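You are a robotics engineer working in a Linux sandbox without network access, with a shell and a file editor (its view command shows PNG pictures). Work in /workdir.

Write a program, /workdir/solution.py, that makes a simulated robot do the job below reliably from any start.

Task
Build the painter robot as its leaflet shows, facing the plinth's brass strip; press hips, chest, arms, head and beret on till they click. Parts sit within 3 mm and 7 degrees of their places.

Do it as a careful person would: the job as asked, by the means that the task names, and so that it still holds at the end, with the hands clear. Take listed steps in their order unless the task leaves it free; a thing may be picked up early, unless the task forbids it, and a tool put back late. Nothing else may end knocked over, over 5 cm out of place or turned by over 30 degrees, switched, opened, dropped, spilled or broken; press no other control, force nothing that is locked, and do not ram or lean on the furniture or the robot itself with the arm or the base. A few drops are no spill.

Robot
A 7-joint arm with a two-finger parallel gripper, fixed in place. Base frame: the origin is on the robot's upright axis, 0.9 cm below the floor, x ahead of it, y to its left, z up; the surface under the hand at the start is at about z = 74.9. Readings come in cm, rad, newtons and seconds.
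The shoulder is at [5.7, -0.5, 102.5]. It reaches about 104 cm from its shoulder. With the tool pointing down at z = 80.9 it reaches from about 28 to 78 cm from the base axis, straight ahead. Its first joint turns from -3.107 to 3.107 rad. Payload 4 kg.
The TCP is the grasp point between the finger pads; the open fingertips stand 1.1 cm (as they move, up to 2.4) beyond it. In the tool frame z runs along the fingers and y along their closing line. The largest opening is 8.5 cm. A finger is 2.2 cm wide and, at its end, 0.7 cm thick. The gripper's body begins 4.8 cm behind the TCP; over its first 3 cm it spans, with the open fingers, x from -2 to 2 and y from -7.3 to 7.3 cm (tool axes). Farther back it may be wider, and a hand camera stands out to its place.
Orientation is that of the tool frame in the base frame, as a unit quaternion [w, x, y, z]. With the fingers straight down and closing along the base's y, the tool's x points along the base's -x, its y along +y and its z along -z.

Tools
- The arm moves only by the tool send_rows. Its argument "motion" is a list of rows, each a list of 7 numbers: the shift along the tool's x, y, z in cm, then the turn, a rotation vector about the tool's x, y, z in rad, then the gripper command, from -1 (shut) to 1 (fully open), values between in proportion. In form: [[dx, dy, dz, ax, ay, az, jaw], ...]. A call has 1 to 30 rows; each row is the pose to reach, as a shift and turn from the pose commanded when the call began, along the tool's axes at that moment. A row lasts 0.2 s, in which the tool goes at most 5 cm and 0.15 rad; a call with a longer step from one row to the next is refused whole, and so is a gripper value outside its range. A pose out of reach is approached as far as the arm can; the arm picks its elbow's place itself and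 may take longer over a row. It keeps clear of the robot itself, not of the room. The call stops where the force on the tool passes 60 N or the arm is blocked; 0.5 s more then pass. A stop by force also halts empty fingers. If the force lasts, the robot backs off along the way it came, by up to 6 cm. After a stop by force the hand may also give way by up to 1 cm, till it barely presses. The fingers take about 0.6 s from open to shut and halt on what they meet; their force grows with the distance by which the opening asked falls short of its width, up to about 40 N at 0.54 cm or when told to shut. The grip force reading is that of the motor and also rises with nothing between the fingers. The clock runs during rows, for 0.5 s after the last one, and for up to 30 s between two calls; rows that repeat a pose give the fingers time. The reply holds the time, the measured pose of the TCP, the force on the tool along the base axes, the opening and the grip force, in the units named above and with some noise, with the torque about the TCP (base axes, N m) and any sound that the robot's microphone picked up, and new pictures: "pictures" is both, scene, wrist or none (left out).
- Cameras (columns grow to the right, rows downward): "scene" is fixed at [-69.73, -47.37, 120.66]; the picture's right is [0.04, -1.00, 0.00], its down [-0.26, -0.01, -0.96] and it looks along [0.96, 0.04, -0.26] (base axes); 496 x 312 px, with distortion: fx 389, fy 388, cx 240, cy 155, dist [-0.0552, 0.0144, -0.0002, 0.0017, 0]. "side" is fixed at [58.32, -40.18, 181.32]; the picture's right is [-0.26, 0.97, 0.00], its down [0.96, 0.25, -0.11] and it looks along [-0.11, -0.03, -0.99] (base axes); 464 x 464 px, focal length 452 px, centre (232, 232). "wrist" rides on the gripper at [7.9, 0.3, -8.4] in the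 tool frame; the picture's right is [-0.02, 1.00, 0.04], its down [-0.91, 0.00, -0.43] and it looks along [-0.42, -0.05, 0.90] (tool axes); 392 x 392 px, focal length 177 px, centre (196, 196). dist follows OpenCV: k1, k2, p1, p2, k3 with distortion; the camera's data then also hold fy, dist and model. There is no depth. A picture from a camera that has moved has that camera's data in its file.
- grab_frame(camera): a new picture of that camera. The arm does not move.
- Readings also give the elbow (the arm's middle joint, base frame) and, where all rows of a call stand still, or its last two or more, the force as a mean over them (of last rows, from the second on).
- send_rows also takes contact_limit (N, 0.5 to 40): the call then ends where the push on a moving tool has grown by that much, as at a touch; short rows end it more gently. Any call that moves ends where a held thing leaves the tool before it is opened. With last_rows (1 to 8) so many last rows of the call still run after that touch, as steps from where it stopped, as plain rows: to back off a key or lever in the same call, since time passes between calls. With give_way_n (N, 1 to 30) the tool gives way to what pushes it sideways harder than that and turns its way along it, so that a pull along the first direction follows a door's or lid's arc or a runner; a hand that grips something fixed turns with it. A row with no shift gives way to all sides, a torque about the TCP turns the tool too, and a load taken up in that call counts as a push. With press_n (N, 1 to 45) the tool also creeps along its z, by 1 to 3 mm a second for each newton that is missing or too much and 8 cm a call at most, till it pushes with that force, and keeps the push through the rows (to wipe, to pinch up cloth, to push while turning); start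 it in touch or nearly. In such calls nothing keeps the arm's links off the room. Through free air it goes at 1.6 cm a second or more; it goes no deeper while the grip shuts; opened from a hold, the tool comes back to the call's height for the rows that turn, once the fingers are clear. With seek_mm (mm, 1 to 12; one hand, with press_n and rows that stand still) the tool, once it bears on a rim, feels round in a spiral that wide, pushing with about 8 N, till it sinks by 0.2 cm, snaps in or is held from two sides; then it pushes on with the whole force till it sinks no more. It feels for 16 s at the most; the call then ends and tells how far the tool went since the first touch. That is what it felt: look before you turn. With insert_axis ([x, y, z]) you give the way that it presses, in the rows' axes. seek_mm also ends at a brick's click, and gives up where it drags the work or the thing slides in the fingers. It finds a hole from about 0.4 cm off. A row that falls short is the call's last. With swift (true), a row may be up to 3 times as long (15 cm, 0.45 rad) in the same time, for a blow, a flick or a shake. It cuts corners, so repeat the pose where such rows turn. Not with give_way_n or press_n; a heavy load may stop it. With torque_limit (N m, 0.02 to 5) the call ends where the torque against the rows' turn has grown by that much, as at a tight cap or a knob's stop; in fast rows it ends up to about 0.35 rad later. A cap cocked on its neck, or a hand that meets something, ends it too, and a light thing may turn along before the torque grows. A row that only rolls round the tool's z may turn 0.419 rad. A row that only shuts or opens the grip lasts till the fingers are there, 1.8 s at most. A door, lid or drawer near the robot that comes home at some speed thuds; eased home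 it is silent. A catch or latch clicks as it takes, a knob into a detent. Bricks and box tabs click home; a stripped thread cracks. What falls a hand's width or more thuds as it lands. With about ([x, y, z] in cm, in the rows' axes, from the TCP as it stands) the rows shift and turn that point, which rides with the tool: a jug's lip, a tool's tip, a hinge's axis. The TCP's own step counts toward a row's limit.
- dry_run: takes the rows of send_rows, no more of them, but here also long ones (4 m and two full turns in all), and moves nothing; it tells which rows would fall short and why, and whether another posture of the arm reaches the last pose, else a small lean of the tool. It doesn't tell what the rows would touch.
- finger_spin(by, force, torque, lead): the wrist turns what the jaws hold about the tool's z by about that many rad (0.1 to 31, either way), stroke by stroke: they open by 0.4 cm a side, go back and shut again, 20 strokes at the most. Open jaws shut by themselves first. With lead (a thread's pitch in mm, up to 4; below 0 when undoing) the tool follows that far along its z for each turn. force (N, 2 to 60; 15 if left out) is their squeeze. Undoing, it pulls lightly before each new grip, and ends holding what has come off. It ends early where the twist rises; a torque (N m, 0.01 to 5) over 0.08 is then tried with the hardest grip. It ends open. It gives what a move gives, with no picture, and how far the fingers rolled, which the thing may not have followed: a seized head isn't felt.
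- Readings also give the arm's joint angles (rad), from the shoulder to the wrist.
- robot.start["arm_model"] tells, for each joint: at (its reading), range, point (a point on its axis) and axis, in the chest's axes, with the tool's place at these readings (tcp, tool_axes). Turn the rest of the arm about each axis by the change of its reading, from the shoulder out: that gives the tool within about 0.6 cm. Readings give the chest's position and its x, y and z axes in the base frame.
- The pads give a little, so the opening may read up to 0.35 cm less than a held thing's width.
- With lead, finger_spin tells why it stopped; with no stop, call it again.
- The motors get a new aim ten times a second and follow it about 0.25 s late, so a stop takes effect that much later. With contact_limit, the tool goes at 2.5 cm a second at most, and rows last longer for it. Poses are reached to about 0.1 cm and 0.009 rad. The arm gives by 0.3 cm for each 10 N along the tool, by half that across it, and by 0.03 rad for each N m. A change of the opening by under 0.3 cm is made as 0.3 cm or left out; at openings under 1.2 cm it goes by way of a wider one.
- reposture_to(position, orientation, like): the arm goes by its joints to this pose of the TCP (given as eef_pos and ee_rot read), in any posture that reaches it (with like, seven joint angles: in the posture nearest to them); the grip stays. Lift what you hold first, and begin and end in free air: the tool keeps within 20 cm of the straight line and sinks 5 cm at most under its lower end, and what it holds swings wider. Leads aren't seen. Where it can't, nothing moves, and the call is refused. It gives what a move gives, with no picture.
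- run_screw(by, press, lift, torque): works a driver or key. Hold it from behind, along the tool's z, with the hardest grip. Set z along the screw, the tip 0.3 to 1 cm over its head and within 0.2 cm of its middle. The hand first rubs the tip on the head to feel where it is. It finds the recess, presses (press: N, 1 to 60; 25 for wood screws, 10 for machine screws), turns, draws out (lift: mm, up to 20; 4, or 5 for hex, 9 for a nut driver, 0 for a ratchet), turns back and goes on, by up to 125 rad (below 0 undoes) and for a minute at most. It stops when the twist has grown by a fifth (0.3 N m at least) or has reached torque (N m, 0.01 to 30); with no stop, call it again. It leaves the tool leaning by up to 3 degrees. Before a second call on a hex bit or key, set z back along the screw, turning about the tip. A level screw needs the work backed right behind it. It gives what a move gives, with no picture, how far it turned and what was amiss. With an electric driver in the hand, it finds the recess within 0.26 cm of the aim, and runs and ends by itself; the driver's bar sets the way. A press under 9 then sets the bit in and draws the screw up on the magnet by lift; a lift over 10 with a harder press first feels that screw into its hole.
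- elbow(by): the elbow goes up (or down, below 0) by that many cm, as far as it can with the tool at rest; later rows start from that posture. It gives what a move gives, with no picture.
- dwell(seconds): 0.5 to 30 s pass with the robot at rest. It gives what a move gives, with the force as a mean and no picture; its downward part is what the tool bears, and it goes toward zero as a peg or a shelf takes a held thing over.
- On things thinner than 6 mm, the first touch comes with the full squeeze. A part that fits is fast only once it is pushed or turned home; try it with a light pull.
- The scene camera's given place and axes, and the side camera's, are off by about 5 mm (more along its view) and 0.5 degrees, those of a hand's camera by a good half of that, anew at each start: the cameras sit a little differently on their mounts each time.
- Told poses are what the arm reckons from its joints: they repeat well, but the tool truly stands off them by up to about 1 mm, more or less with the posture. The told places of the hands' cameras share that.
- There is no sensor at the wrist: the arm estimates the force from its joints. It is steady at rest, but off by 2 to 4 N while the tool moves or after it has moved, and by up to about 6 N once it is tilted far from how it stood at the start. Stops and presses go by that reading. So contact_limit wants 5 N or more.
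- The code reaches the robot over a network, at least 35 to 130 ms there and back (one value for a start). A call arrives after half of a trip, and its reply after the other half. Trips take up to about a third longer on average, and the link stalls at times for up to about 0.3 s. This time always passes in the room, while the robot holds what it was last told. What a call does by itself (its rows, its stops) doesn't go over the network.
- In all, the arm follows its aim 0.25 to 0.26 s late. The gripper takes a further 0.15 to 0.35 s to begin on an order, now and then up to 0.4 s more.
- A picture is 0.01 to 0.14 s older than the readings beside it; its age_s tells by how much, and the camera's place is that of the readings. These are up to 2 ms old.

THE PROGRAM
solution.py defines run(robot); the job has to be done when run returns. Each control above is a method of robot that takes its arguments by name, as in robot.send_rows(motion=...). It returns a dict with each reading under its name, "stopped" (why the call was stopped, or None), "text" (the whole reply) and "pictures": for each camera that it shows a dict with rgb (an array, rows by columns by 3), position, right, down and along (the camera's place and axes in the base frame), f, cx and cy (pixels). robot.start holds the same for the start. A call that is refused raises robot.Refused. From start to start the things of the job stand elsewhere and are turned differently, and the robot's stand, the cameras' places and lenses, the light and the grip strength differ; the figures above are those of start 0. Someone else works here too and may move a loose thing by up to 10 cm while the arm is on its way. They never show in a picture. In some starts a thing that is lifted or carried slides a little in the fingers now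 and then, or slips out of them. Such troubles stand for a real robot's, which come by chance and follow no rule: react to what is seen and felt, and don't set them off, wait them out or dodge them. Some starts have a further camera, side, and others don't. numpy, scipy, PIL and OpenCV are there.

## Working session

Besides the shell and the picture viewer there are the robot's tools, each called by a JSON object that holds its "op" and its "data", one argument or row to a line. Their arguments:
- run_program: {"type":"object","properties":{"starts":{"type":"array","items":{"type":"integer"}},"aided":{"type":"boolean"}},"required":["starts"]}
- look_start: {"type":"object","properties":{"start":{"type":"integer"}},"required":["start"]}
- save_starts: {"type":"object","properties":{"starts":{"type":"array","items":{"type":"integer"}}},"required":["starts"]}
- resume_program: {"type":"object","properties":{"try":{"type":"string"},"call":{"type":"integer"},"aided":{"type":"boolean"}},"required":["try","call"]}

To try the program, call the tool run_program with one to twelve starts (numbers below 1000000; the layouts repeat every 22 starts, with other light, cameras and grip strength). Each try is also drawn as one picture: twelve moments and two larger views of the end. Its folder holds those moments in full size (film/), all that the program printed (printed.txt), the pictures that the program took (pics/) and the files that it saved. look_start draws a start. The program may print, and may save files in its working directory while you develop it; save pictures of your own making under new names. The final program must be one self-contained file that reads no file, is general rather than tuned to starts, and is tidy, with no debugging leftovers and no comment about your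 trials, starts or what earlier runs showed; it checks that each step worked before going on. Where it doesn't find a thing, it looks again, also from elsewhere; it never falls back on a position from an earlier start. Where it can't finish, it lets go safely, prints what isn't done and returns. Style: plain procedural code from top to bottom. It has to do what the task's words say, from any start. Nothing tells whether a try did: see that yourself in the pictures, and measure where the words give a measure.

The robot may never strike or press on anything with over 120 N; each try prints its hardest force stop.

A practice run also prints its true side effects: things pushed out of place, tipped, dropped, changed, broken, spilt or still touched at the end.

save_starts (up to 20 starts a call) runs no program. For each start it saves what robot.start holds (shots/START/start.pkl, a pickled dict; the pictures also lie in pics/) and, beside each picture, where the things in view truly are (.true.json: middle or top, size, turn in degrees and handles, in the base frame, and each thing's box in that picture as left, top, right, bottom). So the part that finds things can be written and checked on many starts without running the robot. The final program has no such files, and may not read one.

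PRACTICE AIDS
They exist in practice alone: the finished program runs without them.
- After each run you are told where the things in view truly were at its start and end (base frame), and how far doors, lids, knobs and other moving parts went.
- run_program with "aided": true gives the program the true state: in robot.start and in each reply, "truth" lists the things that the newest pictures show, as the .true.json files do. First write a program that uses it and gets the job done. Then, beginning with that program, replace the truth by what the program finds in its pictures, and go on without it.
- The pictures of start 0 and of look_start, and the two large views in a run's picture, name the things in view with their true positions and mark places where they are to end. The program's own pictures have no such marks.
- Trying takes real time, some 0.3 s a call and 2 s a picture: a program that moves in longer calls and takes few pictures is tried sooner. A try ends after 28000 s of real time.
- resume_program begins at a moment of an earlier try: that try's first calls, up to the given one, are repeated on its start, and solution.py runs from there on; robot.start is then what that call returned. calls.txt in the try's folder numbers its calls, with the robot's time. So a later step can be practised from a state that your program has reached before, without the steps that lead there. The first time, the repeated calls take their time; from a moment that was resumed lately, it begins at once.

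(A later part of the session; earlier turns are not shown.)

```bash
cd /workdir && cat src/60_handle.py src/70_main.py
```

```text
# ---------------------------------------------------------------- handling parts

CLICK_FORCE = 49
IN_HAND = np.array([0.3, 0.05, 0.3, 0.01, 0.1, 0.01])
JUST_GRIPPED = np.array([0.05, 0.05, 0.02, 0.003, 0.003, 0.01])
ON_PEG = np.array([0.2, 0.2, 0.3, 0.02, 0.02, 0.1])
SLIDING = np.array([0.3, 0.3, 0.005, 0.002, 0.002, 0.05])


def over(tool, kind, T, extra):
    """A grasp pose drawn back till the fingertips stand clear above the part."""
    way = unit(Z - tool[:3, 1] * tool[2, 1])
    top = apply(T, skin(kind))[:, 2].max()
    return pose(way * max(top + 2.6 + extra - tool[2, 3], 2.5)) @ tool


def squared(hold, planned):
    """A part's pose in the hand once the pads have centred it and turned it flat to them."""
    middle = apply(hold @ inv(planned), Z * 1.5)
    return nudged(hold, np.r_[-Y * middle[1], np.cross(hold[:3, :3] @ planned[1, :3], Y)], middle)


def confirm(bot, thing):
    """A last look at a part from just above it."""
    view = snap(bot)
    seen = measure([view], thing.kind, thing.T, SLIDING, all_but(bot, thing))
    LOG('  confirm', (seen.T - thing.T)[:3, 3].round(2), round(seen.colours, 2), round(seen.quality, 2))
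    if seen.colours < 0.6 * thing.colours or norm(place_of(seen) - place_of(thing)) > 0.6:
        raise Trouble('something has moved the ' + thing.kind)
    thing.T = between(thing.T, seen.T, 0.5)


def lit_for_held(bot, view):
    """The view, brightened if the held part is so small that the fingers shade all of it."""
    if bot.held.kind in ('pot', 'brush'):
        return develop(Record(**vars(view)), bot.white / 4)
    return view


def hold_as_seen(bot, view, hold):
    T = fit([lit_for_held(bot, view)], SOLIDS[bot.held.kind], bot.T @ hold, IN_HAND,
            all_but(bot, bot.held), (10, 7, 5, 3, 2, 2, 2), bot.T[:3, :3])
    return inv(bot.T) @ T


def study_held(bot, view, touching=False):
    """Sees whether the part has slid in the fingers since it was gripped.

    A change that hardly shows across the picture counts for little, unless the part was pushed.
    """
    old = bot.hold
    seen = bot.sight_error @ hold_as_seen(bot, view, inv(bot.sight_error) @ bot.hold)
    before, after = (apply(hold, skin(bot.held.kind)) - bot.camera for hold in (bot.hold, seen))
    across = norm(np.cross(unit(before), after), axis=1).mean()
    bot.hold = between(bot.hold, seen, 1 if touching else np.clip((across / 0.15) ** 2, 0.25, 1))
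    bot.held.T = bot.T @ bot.hold
    LOG('  held', (bot.hold - old)[:3, 3].round(2), turn_of(bot.hold @ inv(old)).round(3), judge([view], bot.held.kind, bot.held.T, all_but(bot, bot.held)).quality.round(2), CMP(bot.held))


def take_hold(bot, thing, plan):
    """Grips a thing as planned, and notes how it sits in the fingers."""
    thing.T = plan.tool @ plan.hold
    set_jaw(bot, opening(plan.width))
    travel(bot, lifted_to(bot, over(plan.tool, thing.kind, thing.T, 1.2), 0))
    confirm(bot, thing)
    tool = thing.T @ inv(plan.hold)
    above = lifted_to(bot, over(tool, thing.kind, thing.T, 0.5), 0)
    move(bot, above)
    bot.failed_grips.append(tool)
    if feel(bot, tool, 0.4):
        if apart(bot.T, tool) > 0.6:
            move(bot, above)
            raise Trouble('the fingers met something beside the ' + thing.kind)
        follow(bot, [raised(bot.aim, 0.25)])
    set_jaw(bot, 0)
    if abs(bot.gap - plan.width) > 0.4:
        LOG('  gap', bot.gap)
        set_jaw(bot, opening(max(plan.width, bot.gap)))
        move(bot, above)
        raise Trouble('the fingers did not get the ' + thing.kind)
    bot.failed_grips.pop()
    bot.held, bot.width = thing, plan.width
    bot.hold = squared(inv(bot.T) @ thing.T, plan.hold)
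    view = snap(bot)
    bot.hold = inv(bot.T) @ fit([lit_for_held(bot, view)], SOLIDS[thing.kind], thing.T,
                                JUST_GRIPPED, all_but(bot, thing))
    seen = hold_as_seen(bot, view, bot.hold)
    bot.sight_error = bot.hold @ inv(seen) if apart(seen, bot.hold) < 0.8 else np.eye(4)
    LOG('  gripped', bot.gap, (bot.hold - plan.hold)[:3, 3].round(2), 'bias', (seen - bot.hold)[:3, 3].round(2), turn_of(seen @ inv(bot.hold)).round(3))


def lift(bot):
    """Lifts the held part off the table or its peg, or lets go of it if it is caught."""
    if feel(bot, lifted_to(bot, bot.aim, bot.aim[2, 3] + rise_to_free(bot, bot.held)), 0.5, 14):
        let_go(bot)
        raise Trouble('the part does not come free')


def let_go(bot):
    thing, bot.held = bot.held, None
    set_jaw(bot, opening(bot.width))
    move(bot, lifted_to(bot, over(bot.aim, thing.kind, thing.T, 1.0), 0), step=2)


def set_down(bot, goal):
    travel(bot, lifted_to(bot, raised(goal @ inv(bot.hold), 2.5), 0))
    study_held(bot, snap(bot))
    tool = goal @ inv(bot.hold)
    move(bot, raised(tool, 0.8))
    if feel(bot, raised(tool, -0.3), 0.15, 5):
        ease_off(bot)
    let_go(bot)


def ease_off(bot):
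    """Takes the push off what the tool bears on."""
    follow(bot, paced([bot.aim, raised(bot.aim, max(bot.T[2, 3] - bot.aim[2, 3], 0) + 0.05)], 0.8))


def press(bot, force, depth):
    """Pushes straight down, harder and harder, till a click, or up to a force or a depth."""
    start, unloaded = bot.T, bot.force[2]
    for _ in range(22):
        follow(bot, [raised(bot.aim, -0.3)] * 2)
        if (bot.clicked or bot.stopped or bot.force[2] - unloaded > force
                or start[2, 3] - bot.T[2, 3] > depth):
            break
    LOG('  press', force, (bot.T - start)[:3, 3].round(2), bot.force, bot.clicked, bot.stopped[:30])
    ease_off(bot)


def press_with_fingertips(bot, thing):
    """Presses a part home with the lowest edge of the shut fingertips, right over its socket."""
    own = skin(thing.kind)
    top = apply(thing.T, Z * own[norm(own[:, :2], axis=1) < 0.7, 2].max())
    points = surroundings(bot, thing)
    least, tool = np.inf, None
    for lean, yaw in itertools.product((0, 0.1, 0.17, 0.25, 0.35, 0.5), np.arange(24) * PI / 12):
        T = hand_pose(bot, top, yaw, lean)
        T = T @ pose(np.r_[np.clip(T[2, :2] / 0.04, -1, 1) * (1.05, 0.65), -tip_of(0.0)])
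        cost = (strain(bot, raised(T, 2)) + 3 * lean + crowding(bot, T, 0.0, points)
                + sum(apart(T, failed) < 5 for failed in bot.failed_grips))
        if cost < least:
            least, tool = cost, T
    if tool is None:
        raise Trouble('the fingertips cannot reach the ' + thing.kind)
    set_jaw(bot, 0)
    travel(bot, raised(tool, 1.5))
    if feel(bot, raised(tool, -1.8), 0.2):
        press(bot, CLICK_FORCE, 1.3)
    if not bot.clicked:
        bot.failed_grips.append(tool)
    move(bot, raised(bot.aim, 2))


# ---------------------------------------------------------------- putting parts on


def sunk(bot, step):
    """How far the held part has gone onto its peg."""
    mouth = apply(bot.held.T @ inv(bot.facing), np.zeros(3))
    return seat_of(bot, step)[2, 3] + step.depth - mouth[2]


def aim_at_seat(bot, step, touching):
    """The tool pose that seats the held part, from a picture of it and of what is to carry it."""
    view = snap(bot)
    track_figure(bot, [view])
    carrier = bot.built[step.onto]
    old = carrier.T
    carrier.T = fit([view], SOLIDS[carrier.kind], carrier.T, SLIDING / 3, all_but(bot, carrier),
                    (3, 2, 2))
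    LOG('  carrier', (carrier.T - old)[:3, 3].round(2), CMP(carrier))
    study_held(bot, view, touching)
    sight = unit(bot.held.T[:3, 3] - view.T[:3, 3])
    if touching and sight[2] < -0.5 and -0.6 < sunk(bot, step) < 0.45:
        excess = sunk(bot, step) - np.clip(sunk(bot, step), 0, 0.2)
        bot.hold = inv(bot.T) @ pose(0.7 * excess * sight / sight[2]) @ bot.held.T
    return seat_of(bot, step) @ bot.facing @ inv(bot.hold)


def held_over_socket(bot):
    return norm(apply(inv(bot.hold), Z * 1.5)[:2]) < 2


def find_socket(bot, step):
    """Lowers the held part till its socket has taken the peg."""
    enough = min(0.55, 0.6 * step.depth)
    for attempt in range(5):
        tool = aim_at_seat(bot, step, attempt > 0)
        if np.isinf(strain(bot, raised(tool, step.depth + 0.6), 0.07)):
            break
        if attempt:
            move(bot, raised(bot.aim, 0.8), step=1)
        move(bot, raised(tool, step.depth + 0.6), step=1)
        feel(bot, raised(tool, step.depth - 0.9), 0.15, 5)
        LOG('  touch', bool(bot.stopped), round(sunk(bot, step), 2), (bot.T - tool)[:2, 3].round(2), bot.force)
        if 0.05 < sunk(bot, step) < enough:
            press(bot, 13 if held_over_socket(bot) else 7, enough + 0.15 - sunk(bot, step))
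        if attempt and sunk(bot, step) < enough and not bot.clicked:
            follow(bot, [bot.aim] * 3, press_n=10, seek_mm=min(1 + attempt, 4),
                   insert_axis=(-bot.aim[2, :3]).tolist())
            LOG('  seek', round(sunk(bot, step), 2), (bot.T - tool)[:2, 3].round(2), bot.stopped[17:60], bot.force)
        if bot.clicked or sunk(bot, step) > enough:
            return
    raise Trouble('the peg did not take the ' + step.name)


def put_on(bot, step, plan):
    """Carries the held part over its peg, slides it on, presses it if the grip allows, lets go."""
    thing, bot.clicked = bot.held, False
    bot.facing = inv(raised(seat_of(bot, step), step.slides)) @ plan.goal
    tool = seat_of(bot, step) @ bot.facing @ inv(bot.hold)
    travel(bot, lifted_to(bot, tool, tool[2, 3] + step.depth + 2))
    try:
        find_socket(bot, step)
        left = step.depth - sunk(bot, step)
        met = feel(bot, raised(bot.aim, (step.slides or -0.6) - left), 0.3)
        LOG('  down', met, round(step.depth - sunk(bot, step), 2), bot.force)
        if step.clicks and not bot.clicked and held_over_socket(bot):
            press(bot, CLICK_FORCE, step.depth)
        elif met:
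            ease_off(bot)
    except Slipped as slip:
        print(slip)
    let_go(bot)
    thing.T = seat_of(bot, step)


def inspect(bot, step, thing):
    """Measures a part that has been put on; gives its pose as seen from its seat."""
    views = views_of(bot, place_of(thing), 18, 0.8, 2)
    track_figure(bot, views)
    seat, others = seat_of(bot, step), all_but(bot, thing)
    offers = [measure(views, step.kind, raised(seat, height), ON_PEG, others)
              for height in np.arange(0, step.depth + 0.3, 0.6)]
    seen = max(offers, key=lambda offer: offer.quality + 0.05 * (offer is offers[0]))
    if seen.quality < 0.45:
        seen = max(seen, measure(views, step.kind, seen.T, ANY_WAY, others),
                   key=lambda offer: offer.quality)
    LOG('  inspect', (inv(seat) @ seen.T)[:3, 3].round(2), turn_of(inv(seat) @ seen.T).round(3), round(seen.colours, 2), CMP(seen))
    if seen.quality < 0.2 and not (step.clicks and bot.clicked):
        forget(bot, thing)
        raise Trouble('the %s did not stay on' % step.name)
    thing.T = seen.T
    return inv(seat) @ seen.T

# ---------------------------------------------------------------- the job

TOLD_SURFACE = 74.9


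def hardest_step(bot, base):
    """The cost of the most awkward step, were the plinth to stand at a pose."""
    points, worst = apply(base, skin('plinth')), 0
    for step in STEPS:
        number, tools, cost = seat_holds(bot, step, base @ step.seat)
        best = 30
        for k in np.argsort(cost):
            if cost[k] < best:
                width = grasps(step.kind).width[number[k]]
                best = min(best, cost[k] + crowding(bot, tools[k], width, points))
        worst = max(worst, best)
        points = np.r_[points, apply(base @ step.seat, skin(step.kind))]
    return worst


def plan_plinth(bot):
    """A small move of the plinth that brings the top of the figure within easy reach, if needed."""
    points = surroundings(bot, bot.plinth)
    beside = np.r_[points, bot.clutter[bot.clutter[:, 2] > bot.table + 2]]
    middle = bot.home[:3, 3]
    least, best = hardest_step(bot, bot.plinth.T) - 1.5, None
    LOG('hardest', round(least + 1.5, 2))
    for shift, turn, aside in itertools.product((4.2, 2, 8), (0, -0.42, 0.42, -0.9, 0.9),
                                                (0, -0.5, 0.5, -1, 1)):
        way = -spin(Z, bearing(bot, middle) + aside)[:3, 0]
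        goal = nudged(bot.home, np.r_[shift * way, Z * turn], middle)
        room = min((abs(apply(inv(T), beside)[:, :2]) - (6, 5)).max(1).min(initial=9)
                   for T in (between(bot.plinth.T, goal, 0.5), goal))
        cost = 0.2 * abs(turn) + 0.4 * max(2.5 - room, 0) ** 2 + 8 * (shift > 5 or abs(turn) > 0.5)
        if room > 0.7 and cost + 3 < least:
            cost += hardest_step(bot, goal)
            holds = [handholds(bot, 'plinth', T, 1) for T in (bot.plinth.T, goal)]
            plan = cheapest_chain(bot, 'plinth', holds, points) if cost < least else None
            if plan:
                least, best = cost, plan
                LOG('plinth plan', shift, turn, aside, round(room, 1), round(cost, 2))
    return best


def bring_plinth_near(bot):
    """Slides the plinth by its rods, if it stands too far out to build on."""
    plan = plan_plinth(bot)
    if plan:
        take_hold(bot, bot.plinth, plan)
        tool = plan.goal @ inv(bot.hold)
        follow(bot, paced([bot.aim, raised(bot.aim, 0.7), raised(tool, 0.7), tool], 0.25))
        let_go(bot)
        stand_level(bot)
        track_figure(bot, views_of(bot, plan.goal[:3, 3] + 4 * Z, 22))
    return True


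def stand_level(bot):
    bot.plinth.T = pose(np.r_[bot.plinth.T[:2, 3], bot.table], turn_of(bot.plinth.T) * Z)


def build(bot, step):
    """One carry towards a step of the leaflet; tells whether the step is then done."""
    LOG('==', step.name, bot.text[:13].split()[1])
    thing = locate(bot, step.kind)
    plan = plan_grip(bot, thing, step)
    LOG('  plan', plan.final, plan.width, round(plan.cost, 1), 'tilts', round(PI - lean_of(plan.tool), 2), round(PI - lean_of(plan.goal @ inv(plan.hold)), 2))
    take_hold(bot, thing, plan)
    lift(bot)
    if not plan.final:
        set_down(bot, plan.goal)
        return False
    put_on(bot, step, plan)
    off = inspect(bot, step, thing)
    for _ in range(5):
        if step.clicks and not bot.clicked and norm(off[:2, 3]) < 0.45 and lean_of(off) < 0.3:
            press_with_fingertips(bot, thing)
            off = inspect(bot, step, thing)
    if norm(off[:2, 3]) < 0.33 and off[2, 3] < 0.3 and lean_of(off) < 0.12:
        thing.T = seat_of(bot, step) @ pose(off[:3, 3] * (1, 1, 0), turn_of(off) * Z)
    elif step.clicks and bot.clicked:
        thing.T = seat_of(bot, step)
    else:
        return False
    if step.clicks and not bot.clicked:
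        bot.unclicked.append('the click of the ' + step.name)
    bot.built[step.name] = thing
    return True


def review(bot):
    """Looks the finished figure over, and takes back the steps whose parts have come off."""
    views = views_of(bot, apply(bot.plinth.T, (0, -4, 21)), 20, 0.8, 2)
    track_figure(bot, views)
    for step in STEPS[-2:]:
        thing = bot.built[step.name]
        verdict = judge(views, step.kind, thing.T, all_but(bot, thing))
        LOG('review', step.kind, round(verdict.shown, 1), round(verdict.colours, 2))
        if verdict.shown > 0.5 and verdict.colours < 0.25:
            forget(bot, bot.built.pop(step.name))
    return True


def recover(bot, trouble):
    """After a mishap: gets the hand empty and into free air, and checks on the figure."""
    bot.aim = bot.T
    if bot.held and bot.held is bot.plinth:
        let_go(bot)
    elif isinstance(trouble, Slipped):
        forget(bot, bot.held)
        bot.held = None
    if bot.held:
        lift(bot)
    else:
        feel(bot, lifted_to(bot, bot.aim, bot.aim[2, 3] + 3), 0.5, 12)
    if isinstance(trouble, Unreached):
        withdraw(bot)
    if bot.held:
        set_down(bot, place_aside(bot, bot.held, bot.hold, bot.width))
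    if bot.built:
        stand_level(bot)
        find_figure(bot)


def persist(bot, task, *arguments):
    """Goes on with a task till it tells that it is done, recovering from mishaps on the way."""
    trouble = None
    for _ in range(12):
        try:
            if trouble:
                recover(bot, trouble)
                trouble = None
            if task(bot, *arguments):
                return
        except Trouble as mishap:
            trouble = mishap
            print(trouble)
            LOG('  TROUBLE', trouble, (bot.T[:3, 3] - Z * bot.table).round(1))
    raise Lost('too many tries have failed')


def steps_left(bot):
    return [step for step in STEPS if step.name not in bot.built]


def run(robot):
    bot = Record(robot=robot, shoulder=np.add(robot.start['chest position'], (6, 0, 0)),
                 table=TOLD_SURFACE, eye=np.eye(4), white=np.full(3, 160), things=[], built={},
                 last_seen={}, failed_grips=[], clutter=np.zeros((0, 3)), held=None, jaw=1.0,
                 clicked=False, unclicked=[])
    take_in(bot, robot.start)
    bot.aim, bot.ahead = bot.T, bearing(bot, bot.T[:3, 3])
    bot.camera = apply(inv(bot.T), bot.pictures['wrist']['position'])
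    try:
        persist(bot, survey)
        persist(bot, bring_plinth_near)
        for _ in range(3):
            if steps_left(bot):
                for step in steps_left(bot):
                    persist(bot, build, step)
                persist(bot, review)
    except Lost as reason:
        print('Stopping: %s.' % reason)
    try:
        if bot.held:
            feel(bot, raised(bot.aim, bot.table - bot.aim[2, 3]))
            let_go(bot)
        travel(bot, perch(bot, bearing(bot, bot.T[:3, 3]), 46, 40))
    except Trouble as trouble:
        print(trouble)
    undone = bot.unclicked + [step.name for step in steps_left(bot)]
    print('Not done: %s.' % ', '.join(undone) if undone else 'The painter robot is built.')
```

```bash
cd /workdir && cat src/35_recognise.py src/55_find.py
```

```text
# ---------------------------------------------------------------- recognising and measuring

ON_TABLE = np.array([1.0, 1.0, 0.03, 0.002, 0.002, 0.5])
ANY_WAY = np.array([1.0, 1.0, 1.0, 0.3, 0.3, 0.3])
STANDING = np.array([0.4, 0.4, 0.002, 2e-4, 2e-4, 0.1])
CELL = 0.4
MAIN_COLOUR = {'plinth': BLACK, 'boot': RED, 'leg': BLUE, 'hips': TEAL, 'ring': BLACK,
               'chest': TEAL, 'fist': BLUE, 'palm': BLUE, 'collar': ORANGE, 'head': CREAM,
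               'beret': RED, 'pot': PURPLE, 'brush': ORANGE, 'stand': WOOD}


def bodies_of(things):
    return [(SOLIDS[thing.kind], thing.T) for thing in things]


def in_the_way(view, T, things):
    """The hand, and those of some things that may hide or border a body in a view."""
    way = unit(T[:3, 3] - view.T[:3, 3])
    return [view.hand] + bodies_of([
        thing for thing in things if norm(np.cross(place_of(thing) - view.T[:3, 3], way)) < 13])


def edge_terms(view, solids, T, others, window, count=160):
    line = outline(view, solids, T, others, count)
    if not len(line.points):
        return np.zeros((0, 3)), np.zeros((0, 3)), np.zeros(0), np.zeros(0)
    miss, clear = find_edges(view, line, window)
    world = apply(T, line.points)
    telling = ~(np.isin(line.inner, (BLACK, HOLE)) & np.isin(line.outer, (BLACK, HAND)))
    return (world[telling], edge_slopes(view, world, line.normals)[telling], miss[telling],
            (clear / (1 + (4 * miss / window) ** 2))[telling])


def fit(views, solids, T, leeway, things, windows=(6, 4, 3, 2, 2), axes=np.eye(3)):
    """The pose near T at which a body's outline lies best on the edges in the views."""
    pivot = np.mean([piece.middle for piece in solids], axis=0)
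    prior = np.kron(np.eye(2), axes) / leeway
    now = T
    for window in windows:
        about = apply(now, pivot)
        H = prior @ prior.T
        g = H @ np.r_[apply(T, pivot) - about, turn_of(T @ inv(now))]
        for view in views:
            world, slopes, miss, weight = edge_terms(view, solids, now,
                                                     in_the_way(view, now, things), window)
            J = np.c_[slopes, np.cross(world - about, slopes)]
            weight = weight * (2 / window) ** 2
            H, g = H + J.T @ (J * weight[:, None]), g + J.T @ (weight * miss)
        now = nudged(now, np.linalg.solve(H, g), about)
    return now


def judge(views, kind, T, things):
    """How well the views bear out a part at a pose: its colours, its edges, and in all."""
    rows = []
    for view in views:
        others = in_the_way(view, T, things)
        pixels, depth = project(view, apply(T, skin(kind)))
        low, high = np.maximum(pixels.min(0), 0), np.minimum(pixels.max(0), view.size - 1)
        if depth.min() < 2 or (high - low).min() < 1:
            continue
        grid = np.stack(np.meshgrid(*np.linspace(low, high, 26).T), -1).reshape(-1, 2)
        _, colour, body, _ = cast(view.T[:3, 3], rays(view, grid), [(SOLIDS[kind], T)] + others)
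        column, row = np.round(grid[body == 0]).astype(int).T
        cell = (high - low).prod() / 25 ** 2 * (depth.mean() / view.f) ** 2
        weight = edge_terms(view, SOLIDS[kind], T, others, 4, 120)[3]
        like = view.like[colour[body == 0], row, column] / 255
        rows.append((len(like) * cell, like.sum() * cell, len(weight), weight.sum()))
    area, painted, length, edged = np.sum(rows + [(1e-6, 0, 3, 0)], axis=0)
    colours, edges = painted / area, edged / length
    return Record(kind=kind, T=T, colours=colours, quality=colours * edges,
                  shown=area / aspects(kind)[3].mean(),
                  merit=(painted - 0.45 * area) / max(len(rows), 1) * (0.3 + edges))


def measure(views, kind, T, leeway, things):
    return judge(views, kind, fit(views, SOLIDS[kind], T, leeway, things), things)


@functools.lru_cache(maxsize=None)
def aspects(kind):
    """For many lines of sight: coloured points spread over what shows of a part, and its area."""
    k = np.arange(150) + 0.5
    height, angle = 1 - k / 75, k * 2.39996
    ways = np.c_[np.sqrt(1 - height ** 2)[:, None] * np.c_[np.cos(angle), np.sin(angle)], height]
    found = []
    for way in ways:
        across = unit(np.cross(way, (0.3, 0.5, 0.8)))
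        axes = np.array([across, np.cross(way, across)])
        flat = (skin(kind) - centre_of(kind)) @ axes.T
        grid = np.stack(np.meshgrid(*np.linspace(flat.min(0), flat.max(0), 22).T), -1)
        eye = centre_of(kind) - 60 * way
        sights = unit(60 * way + grid.reshape(-1, 2) @ axes)
        reach, colour, body, _ = cast(eye, sights, [(SOLIDS[kind], np.eye(4))])
        hits = np.flatnonzero(body == 0)
        some = hits[np.linspace(0, len(hits) - 1, 70).astype(int)]
        found.append((eye + sights[some] * reach[some, None], colour[some],
                      len(hits) * np.ptp(flat, axis=0).prod() / 21 ** 2))
    return (ways, *map(np.array, zip(*found)))


def cover(view, bodies, margin):
    """The pixels that some bodies take up in a view."""
    mask = np.zeros(view.rgb.shape[:2], np.uint8)
    for solids, T in bodies:
        for piece in solids:
            pixels, depth = project(view, apply(T, piece.points))
            if (depth > 0.5).sum() > 2:
                cv2.fillConvexPoly(mask, cv2.convexHull(np.round(pixels[depth > 0.5]).astype(
                    np.int32)), 1)
    return cv2.dilate(mask, np.ones((2 * margin + 1,) * 2, np.uint8)) > 0


def pixels_at(view, points, masked):
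    """Rows and columns of points in a view, and which of them it shows."""
    pixels, depth = project(view, points)
    column, row = np.moveaxis(np.clip(pixels + 0.5, 0, view.size - 1).astype(int), -1, 0)
    inside = (depth > 2) & (pixels.min(-1) > 0) & (pixels < view.size - 1).all(-1)
    return row, column, inside & ~masked[row, column]


def guesses(views, masks, kind, place, count):
    """The poses of a part lying near a place that best match the colours in the views."""
    ways, points, colours, areas = aspects(kind)
    shifts = np.mgrid[-3:4, -3:4, :1].reshape(3, -1).T * np.sqrt(areas.max()) / 7
    found = []
    for rest in rests(kind):
        yaws = [0] if kind in ROUND and abs(rest.T[2, 2]) > 0.99 else np.arange(24) * PI / 12
        poses = np.array([pose(place, Z * yaw) @ rest.T for yaw in yaws])
        score = 0
        for view, mask in zip(views, masks):
            n = ((unit(place - view.T[:3, 3]) @ poses[:, :3, :3]) @ ways.T).argmax(1)
            world = points[n] @ np.swapaxes(poses[:, :3, :3], 1, 2) + poses[:, None, :3, 3]
            row, column, shown = pixels_at(view, world + shifts[:, None, None], mask)
            like = view.like[colours[n], row, column] / 255
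            score = score + ((like - 0.45) * shown).mean(2) * areas[n]
        best = score.max(0) * (1 if rest.firm else 0.9)
        found += [(best[k], pose(shifts[score[:, k].argmax()]) @ poses[k])
                  for k in np.flatnonzero((best >= np.roll(best, 1)) & (best >= np.roll(best, -1)))]
    found.sort(key=lambda guess: -guess[0])
    return [T for score, T in found[:count] if score > max(0.7 * found[0][0], 0)]


def best_views(views, place, count):
    """Near views of a place, from directions as different as there are."""
    left = [view for view in views if pixels_at(view, place + Z, view.blocked)[2]]
    chosen = []
    while left and len(chosen) < count:
        ways = [unit(view.T[:3, 3] - place) for view in chosen]
        merits = [min([0.6] + [norm(unit(view.T[:3, 3] - place) - way) for way in ways])
                  / norm(view.T[:3, 3] - place) ** 2 for view in left]
        chosen.append(left.pop(int(np.argmax(merits))))
    return chosen


def colour_patches(views, masks, colours, grid):
    """The colour, middle and area of each patch of a grid on whose colour the views agree."""
    votes, count = np.zeros((len(colours),) + grid.shape[:2]), 0
    for view, mask in zip(views, masks):
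        row, column, shown = pixels_at(view, grid, mask)
        votes += view.like[colours][:, row, column] * shown / 255
        count = count + shown
    for colour, share in zip(colours, votes / np.maximum(count, min(len(views), 2.5))):
        labels, _ = ndimage.label(ndimage.binary_fill_holes(
            share > (0.25 if colour == PURPLE else 0.52)))
        depth = ndimage.distance_transform_edt(labels)
        for k, window in enumerate(ndimage.find_objects(labels)):
            inside = labels[window] == k + 1
            if inside.sum() > 1:
                yield (colour, np.average(grid[window][inside], 0, depth[window][inside]),
                       inside.sum() * CELL ** 2)


def offers_for(views, masks, kind, place, things):
    """Measured poses in which a part may be lying at a place."""
    offers = [measure(views, kind, T, ON_TABLE, things)
              for T in guesses(views, masks, kind, place, 5)]
    offers.sort(key=lambda offer: -offer.merit)
    near = min(norm(view.T[:3, 3] - place) for view in views) < 26
    for offer in offers[:2]:
        if kind in FRONT_MARKED:
            offers.append(judge(views, kind, offer.T @ spin(Z, PI), things))
        if near and offers[0].quality < 0.55:
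            offers.append(measure(views, kind, offer.T, ANY_WAY, things))
            offers[-1].merit *= 0.8
    for offer in offers:
        offer.merit *= 1.04 if offer.T[2, 2] > 0.98 else 1
    return offers


def recognise(views, kinds, middle, radius, known, yard=None):
    """Parts of the given kinds that lie round a place at its level, apart from the known ones."""
    steps = np.arange(-radius, radius, CELL)
    grid = np.stack(np.meshgrid(steps, steps, [0]), -1)[:, :, 0] + middle
    colours = sorted({MAIN_COLOUR[kind] for kind in kinds})
    things, tried = list(known), []
    for view in views:
        mute_backdrop(view)
    for height in (0.8, 0.8, 3.2):
        above = [([piece], T) for solids, T in bodies_of(things) for piece in solids
                 if apply(T, piece.points)[:, 2].max() > middle[2] + 0.3]
        masks = {id(view): view.blocked | cover(view, above, 1) for view in views}
        offers = [measure(best_views(views, place_of(thing), 3), 'brush', raised(thing.T, 0.4),
                          ON_TABLE / 5, things) for thing in things
                  if thing.kind == 'stand' and 'brush' in kinds]
        patches = colour_patches(views, masks.values(), colours, grid + Z * height)
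        for colour, place, area in patches:
            place[2] = middle[2]
            near = best_views(views, place, 3)
            if (len(near) < 2 or (yard is not None and not yard[cell_of(place)])
                    or any(colour == other and norm(place - spot) < 0.7 for other, spot in tried)):
                continue
            tried.append((colour, place))
            their_masks = [masks[id(view)] for view in near]
            for kind in kinds:
                least = 0.01 if kind in ('pot', 'brush') else 0.06
                if MAIN_COLOUR[kind] == colour and least < area / aspects(kind)[3].max() < 3:
                    offers += offers_for(near, their_masks, kind, place, things)
        for offer in sorted(offers, key=lambda offer: -offer.merit):
            if offer.quality > 0.22 and offer.merit > 0 and not any(
                    overlap(offer, other) for other in things):
                things.append(offer)
    return sorted(things[len(known):], key=lambda thing: -thing.quality)


def overlap(one, other):
    """Whether two things would take up the same room."""
    offset = one.T[:3, 3] - other.T[:3, 3]
    if {one.kind, other.kind} == {'brush', 'stand'}:
        return norm(offset) < 2 and abs(offset[2]) < 0.2
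    for a, b in ((one, other), (other, one)) if norm(offset) < 15 else ():
        points = apply(inv(b.T) @ a.T, 0.8 * skin(a.kind) + 0.2 * centre_of(a.kind))
        depth = np.min([(points @ piece.planes[:, :3].T + piece.planes[:, 3]).max(1)
                        for piece in SOLIDS[b.kind]], axis=0)
        if (depth < 0).mean() > 0.15:
            return True
    return False

# ---------------------------------------------------------------- finding the plinth and the parts


def loose(bot, kind):
    return [thing for thing in all_but(bot, *bot.built.values()) if thing.kind == kind]


def is_sure(thing):
    """Whether the pictures bore a thing out so well that it can be nothing else."""
    telling = thing.colours > 0.8 and MAIN_COLOUR[thing.kind] in (RED, BLUE, TEAL)
    return telling or thing.quality > (0.28 if thing.kind in ('pot', 'brush', 'stand') else 0.42)


def doubtful(bot):
    return [thing for thing in all_but(bot, *bot.built.values()) if not is_sure(thing)]


def missing(bot):
    """The kinds of which not all are known for sure."""
    kit = [step.kind for step in STEPS] + ['stand']
    have = [thing.kind for thing in all_but(bot, *doubtful(bot))]
    return [kind for kind in SOLIDS if kit.count(kind) > have.count(kind)]


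def forget(bot, thing):
    if is_sure(thing):
        bot.last_seen[thing.kind] = place_of(thing)
    bot.things = all_but(bot, thing)


def note_parts(bot, views, middle, radius, yard=None):
    """Adds the missing parts that some views show at a level."""
    if missing(bot):
        for thing in recognise(views, missing(bot), middle, radius, bot.things, yard):
            if thing.kind in missing(bot):
                bot.things.append(thing)
    wanted = missing(bot)
    bot.things = all_but(bot, *[thing for thing in doubtful(bot) if thing.kind not in wanted])


def spot_plinth(bot, views):
    """The likeliest plinth within reach in some views, if any."""
    leeway = np.array([1, 1, 1, 0.002, 0.002, 0.3])
    offers = [measure(best_views(views, place_of(offer), 6), 'plinth', offer.T, leeway, [])
              for level in bot.table + np.array([-1.2, 0, 1.2])
              for offer in recognise(views, ['plinth'], np.r_[bot.shoulder[:2], level], 90, [])
              if norm(offer.T[:2, 3] - bot.shoulder[:2]) < 84]
    return max(offers, key=lambda offer: offer.quality, default=None)


def touch_table(bot):
    """The table's height as the shut fingertips feel it near the plinth."""
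    points = surroundings(bot)
    spots = bot.bare[bot.bare[:, 2] > 3, :2]
    spots = spots[np.argsort(norm(spots - bot.plinth.T[:2, 3], axis=1))]
    for spot in spots:
        tool = hand_pose(bot, np.r_[spot, bot.table + tip_of(0.0)])
        if (room_for_hand(raised(tool, 0.5), 0.0, 2.0, np.r_[points, bot.clutter]) > 3
                and np.isfinite(strain(bot, raised(tool, 8)))):
            set_jaw(bot, 0)
            travel(bot, raised(tool, 8))
            move(bot, raised(tool, 1.0))
            touched = feel(bot, raised(tool, -1.2), 0.1, 5)
            height = bot.T[2, 3] - tip_of(0.0)
            move(bot, raised(tool, 8))
            return height if touched else bot.table
    return bot.table


def find_plinth(bot):
    """Looks over the table till the plinth shows; gives the views taken."""
    views = []
    for angles, radius in ((np.linspace(-1.4, 1.4, 10), 47), (np.linspace(2.4, -2.4, 19), 58)):
        views += sweep(bot, bot.ahead + angles, radius, 0.25)
        bot.white = table_white(views)
        plinth = spot_plinth(bot, [develop(view, bot.white) for view in views])
        if plinth:
            bot.plinth, bot.table = plinth, plinth.T[2, 3]
            bot.things, bot.built = [plinth], {'plinth': plinth}
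            return views
    raise Lost('the plinth was not found')


def survey(bot):
    """Finds the table, the plinth, the camera's true seat and the parts."""
    withdraw(bot)
    bot.eye = np.eye(4)
    views = find_plinth(bot)
    middle = bot.plinth.T[:3, 3]
    views += sweep(bot, bearing(bot, middle) + np.linspace(0.85, -0.85, 7), 65, 0.25)
    map_table(bot, views)
    close = views_of(bot, middle + 4 * Z, 22, 0.55, 9, 4.0)
    calibrate(bot, close, 3.0)
    LOG('calibrated', bot.eye[:3, 3].round(2), turn_of(bot.eye).round(4), bot.plinth.T[:3, 3].round(2), CMP(bot.plinth))
    if sum(judge([view], 'plinth', bot.plinth.T, []).quality > 0.25 for view in close) < 8:
        raise Trouble('the plinth is not where it was')
    bot.table = bot.plinth.T[2, 3]
    for view in views:
        view.T = view.told @ bot.eye
    note_parts(bot, views + close, bot.plinth.T[:3, 3], 70, bot.yard)
    map_table(bot, views)
    LOG('survey', CMP(*bot.things), missing(bot))
    for lead in leads_near(bot, middle)[:4]:
        if missing(bot):
            look_round(bot, lead + Z, NEAR + 3)
    map_table(bot, views)
    bot.table = bot.plinth.T[2, 3] = touch_table(bot)
    calibrate(bot, close, 0.01)
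    bot.home = bot.plinth.T
    LOG('touched', bot.eye[:3, 3].round(2), turn_of(bot.eye).round(4), round(bot.table, 2), CMP(bot.plinth), missing(bot))
    return True


def leads_near(bot, place):
    """The spots within reach where something unknown lies, nearest first."""
    return sorted((lead for lead in bot.leads if bot.yard[cell_of(lead)]
                   and all(norm(place_of(thing) - lead) > 3 for thing in bot.things)),
                  key=lambda lead: norm(lead - place))


def look_round(bot, place, distance, suspect=None):
    """Looks at a place, and brings up to date what is known of the loose parts round it."""
    views = views_of(bot, place, distance)
    for thing in all_but(bot, *bot.built.values()):
        if thing is suspect:
            forget(bot, thing)
        elif norm(place_of(thing) - place) < 0.6 * distance:
            verdict = judge(views, thing.kind, thing.T, all_but(bot, thing))
            if verdict.shown > 1.5 and verdict.colours < 0.35:
                LOG('  gone', thing.kind, round(verdict.colours, 2))
                forget(bot, thing)
    note_parts(bot, views, np.r_[place[:2], bot.table], distance)
    plinth_top = apply(bot.plinth.T, 2.25 * Z)
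    if norm(place - plinth_top) < 15:
        note_parts(bot, views, plinth_top, 7)
    if suspect and suspect.kind in missing(bot):
        again = measure(views, suspect.kind, suspect.T, ANY_WAY, all_but(bot, *doubtful(bot)))
        rivals = [thing for thing in doubtful(bot) if overlap(again, thing)]
        if again.quality > max([0.3] + [rival.quality for rival in rivals]) and not any(
                overlap(again, thing) for thing in all_but(bot, *rivals)):
            bot.things = all_but(bot, *rivals) + [again]
    LOG('  round', place.round(), [(t.kind, round(t.quality, 2), place_of(t).round().tolist()) for t in doubtful(bot)], missing(bot))


def measure_loose(bot, kind, visited):
    """Looks from near by at the likely parts of a kind, till one proves to be such a part."""
    for _ in range(6):
        fresh = [thing for thing in loose(bot, kind)
                 if is_sure(thing) or all(norm(place_of(thing) - place) > 4 for place in visited)]
        if not fresh:
            break
        thing = max(fresh, key=lambda thing: thing.quality + 0.3 * place_of(thing)[2])
        visited.append(place_of(thing))
        look_round(bot, visited[-1], NEAR, thing)
        for found in loose(bot, kind):
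            if is_sure(found) and norm(place_of(found) - visited[-1]) <= 4:
                LOG('  found', CMP(found), round(found.colours, 2), round(lean_of(found.T), 2), round(found.T[2, 3] - bot.table, 2))
                return found
    return None


def search(bot, kind):
    """Looks for a part farther and farther afield, pausing before each look."""
    yield
    plinth = bot.plinth.T[:3, 3]
    last = np.r_[bot.last_seen.get(kind, plinth)[:2], bot.table]
    for place in (last, plinth):
        LOG('  look far', place.round())
        look_round(bot, place + Z, FAR)
        yield
    for inner, outer, lean in ((47, 68, 0.25), (40, 58, 0.0)):
        LOG('  new survey')
        angles = bearing(bot, plinth) + np.linspace(-1.2, 1.2, 9)
        views = sweep(bot, angles, inner, lean) + sweep(bot, angles[::-1], outer, 0.3)
        note_parts(bot, views, plinth, 80, bot.yard)
        map_table(bot, views)
        yield
        for lead in leads_near(bot, last)[:10]:
            look_round(bot, lead + Z, NEAR + 3)
            yield


def locate(bot, kind):
    """A loose part of a kind, freshly measured; failing a sure one, the likeliest."""
    visited = []
    for _ in search(bot, kind):
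        thing = measure_loose(bot, kind, visited)
        if thing:
            return thing
    if not loose(bot, kind):
        raise Lost('no view shows the ' + kind)
    return max(loose(bot, kind), key=lambda thing: thing.quality)
```

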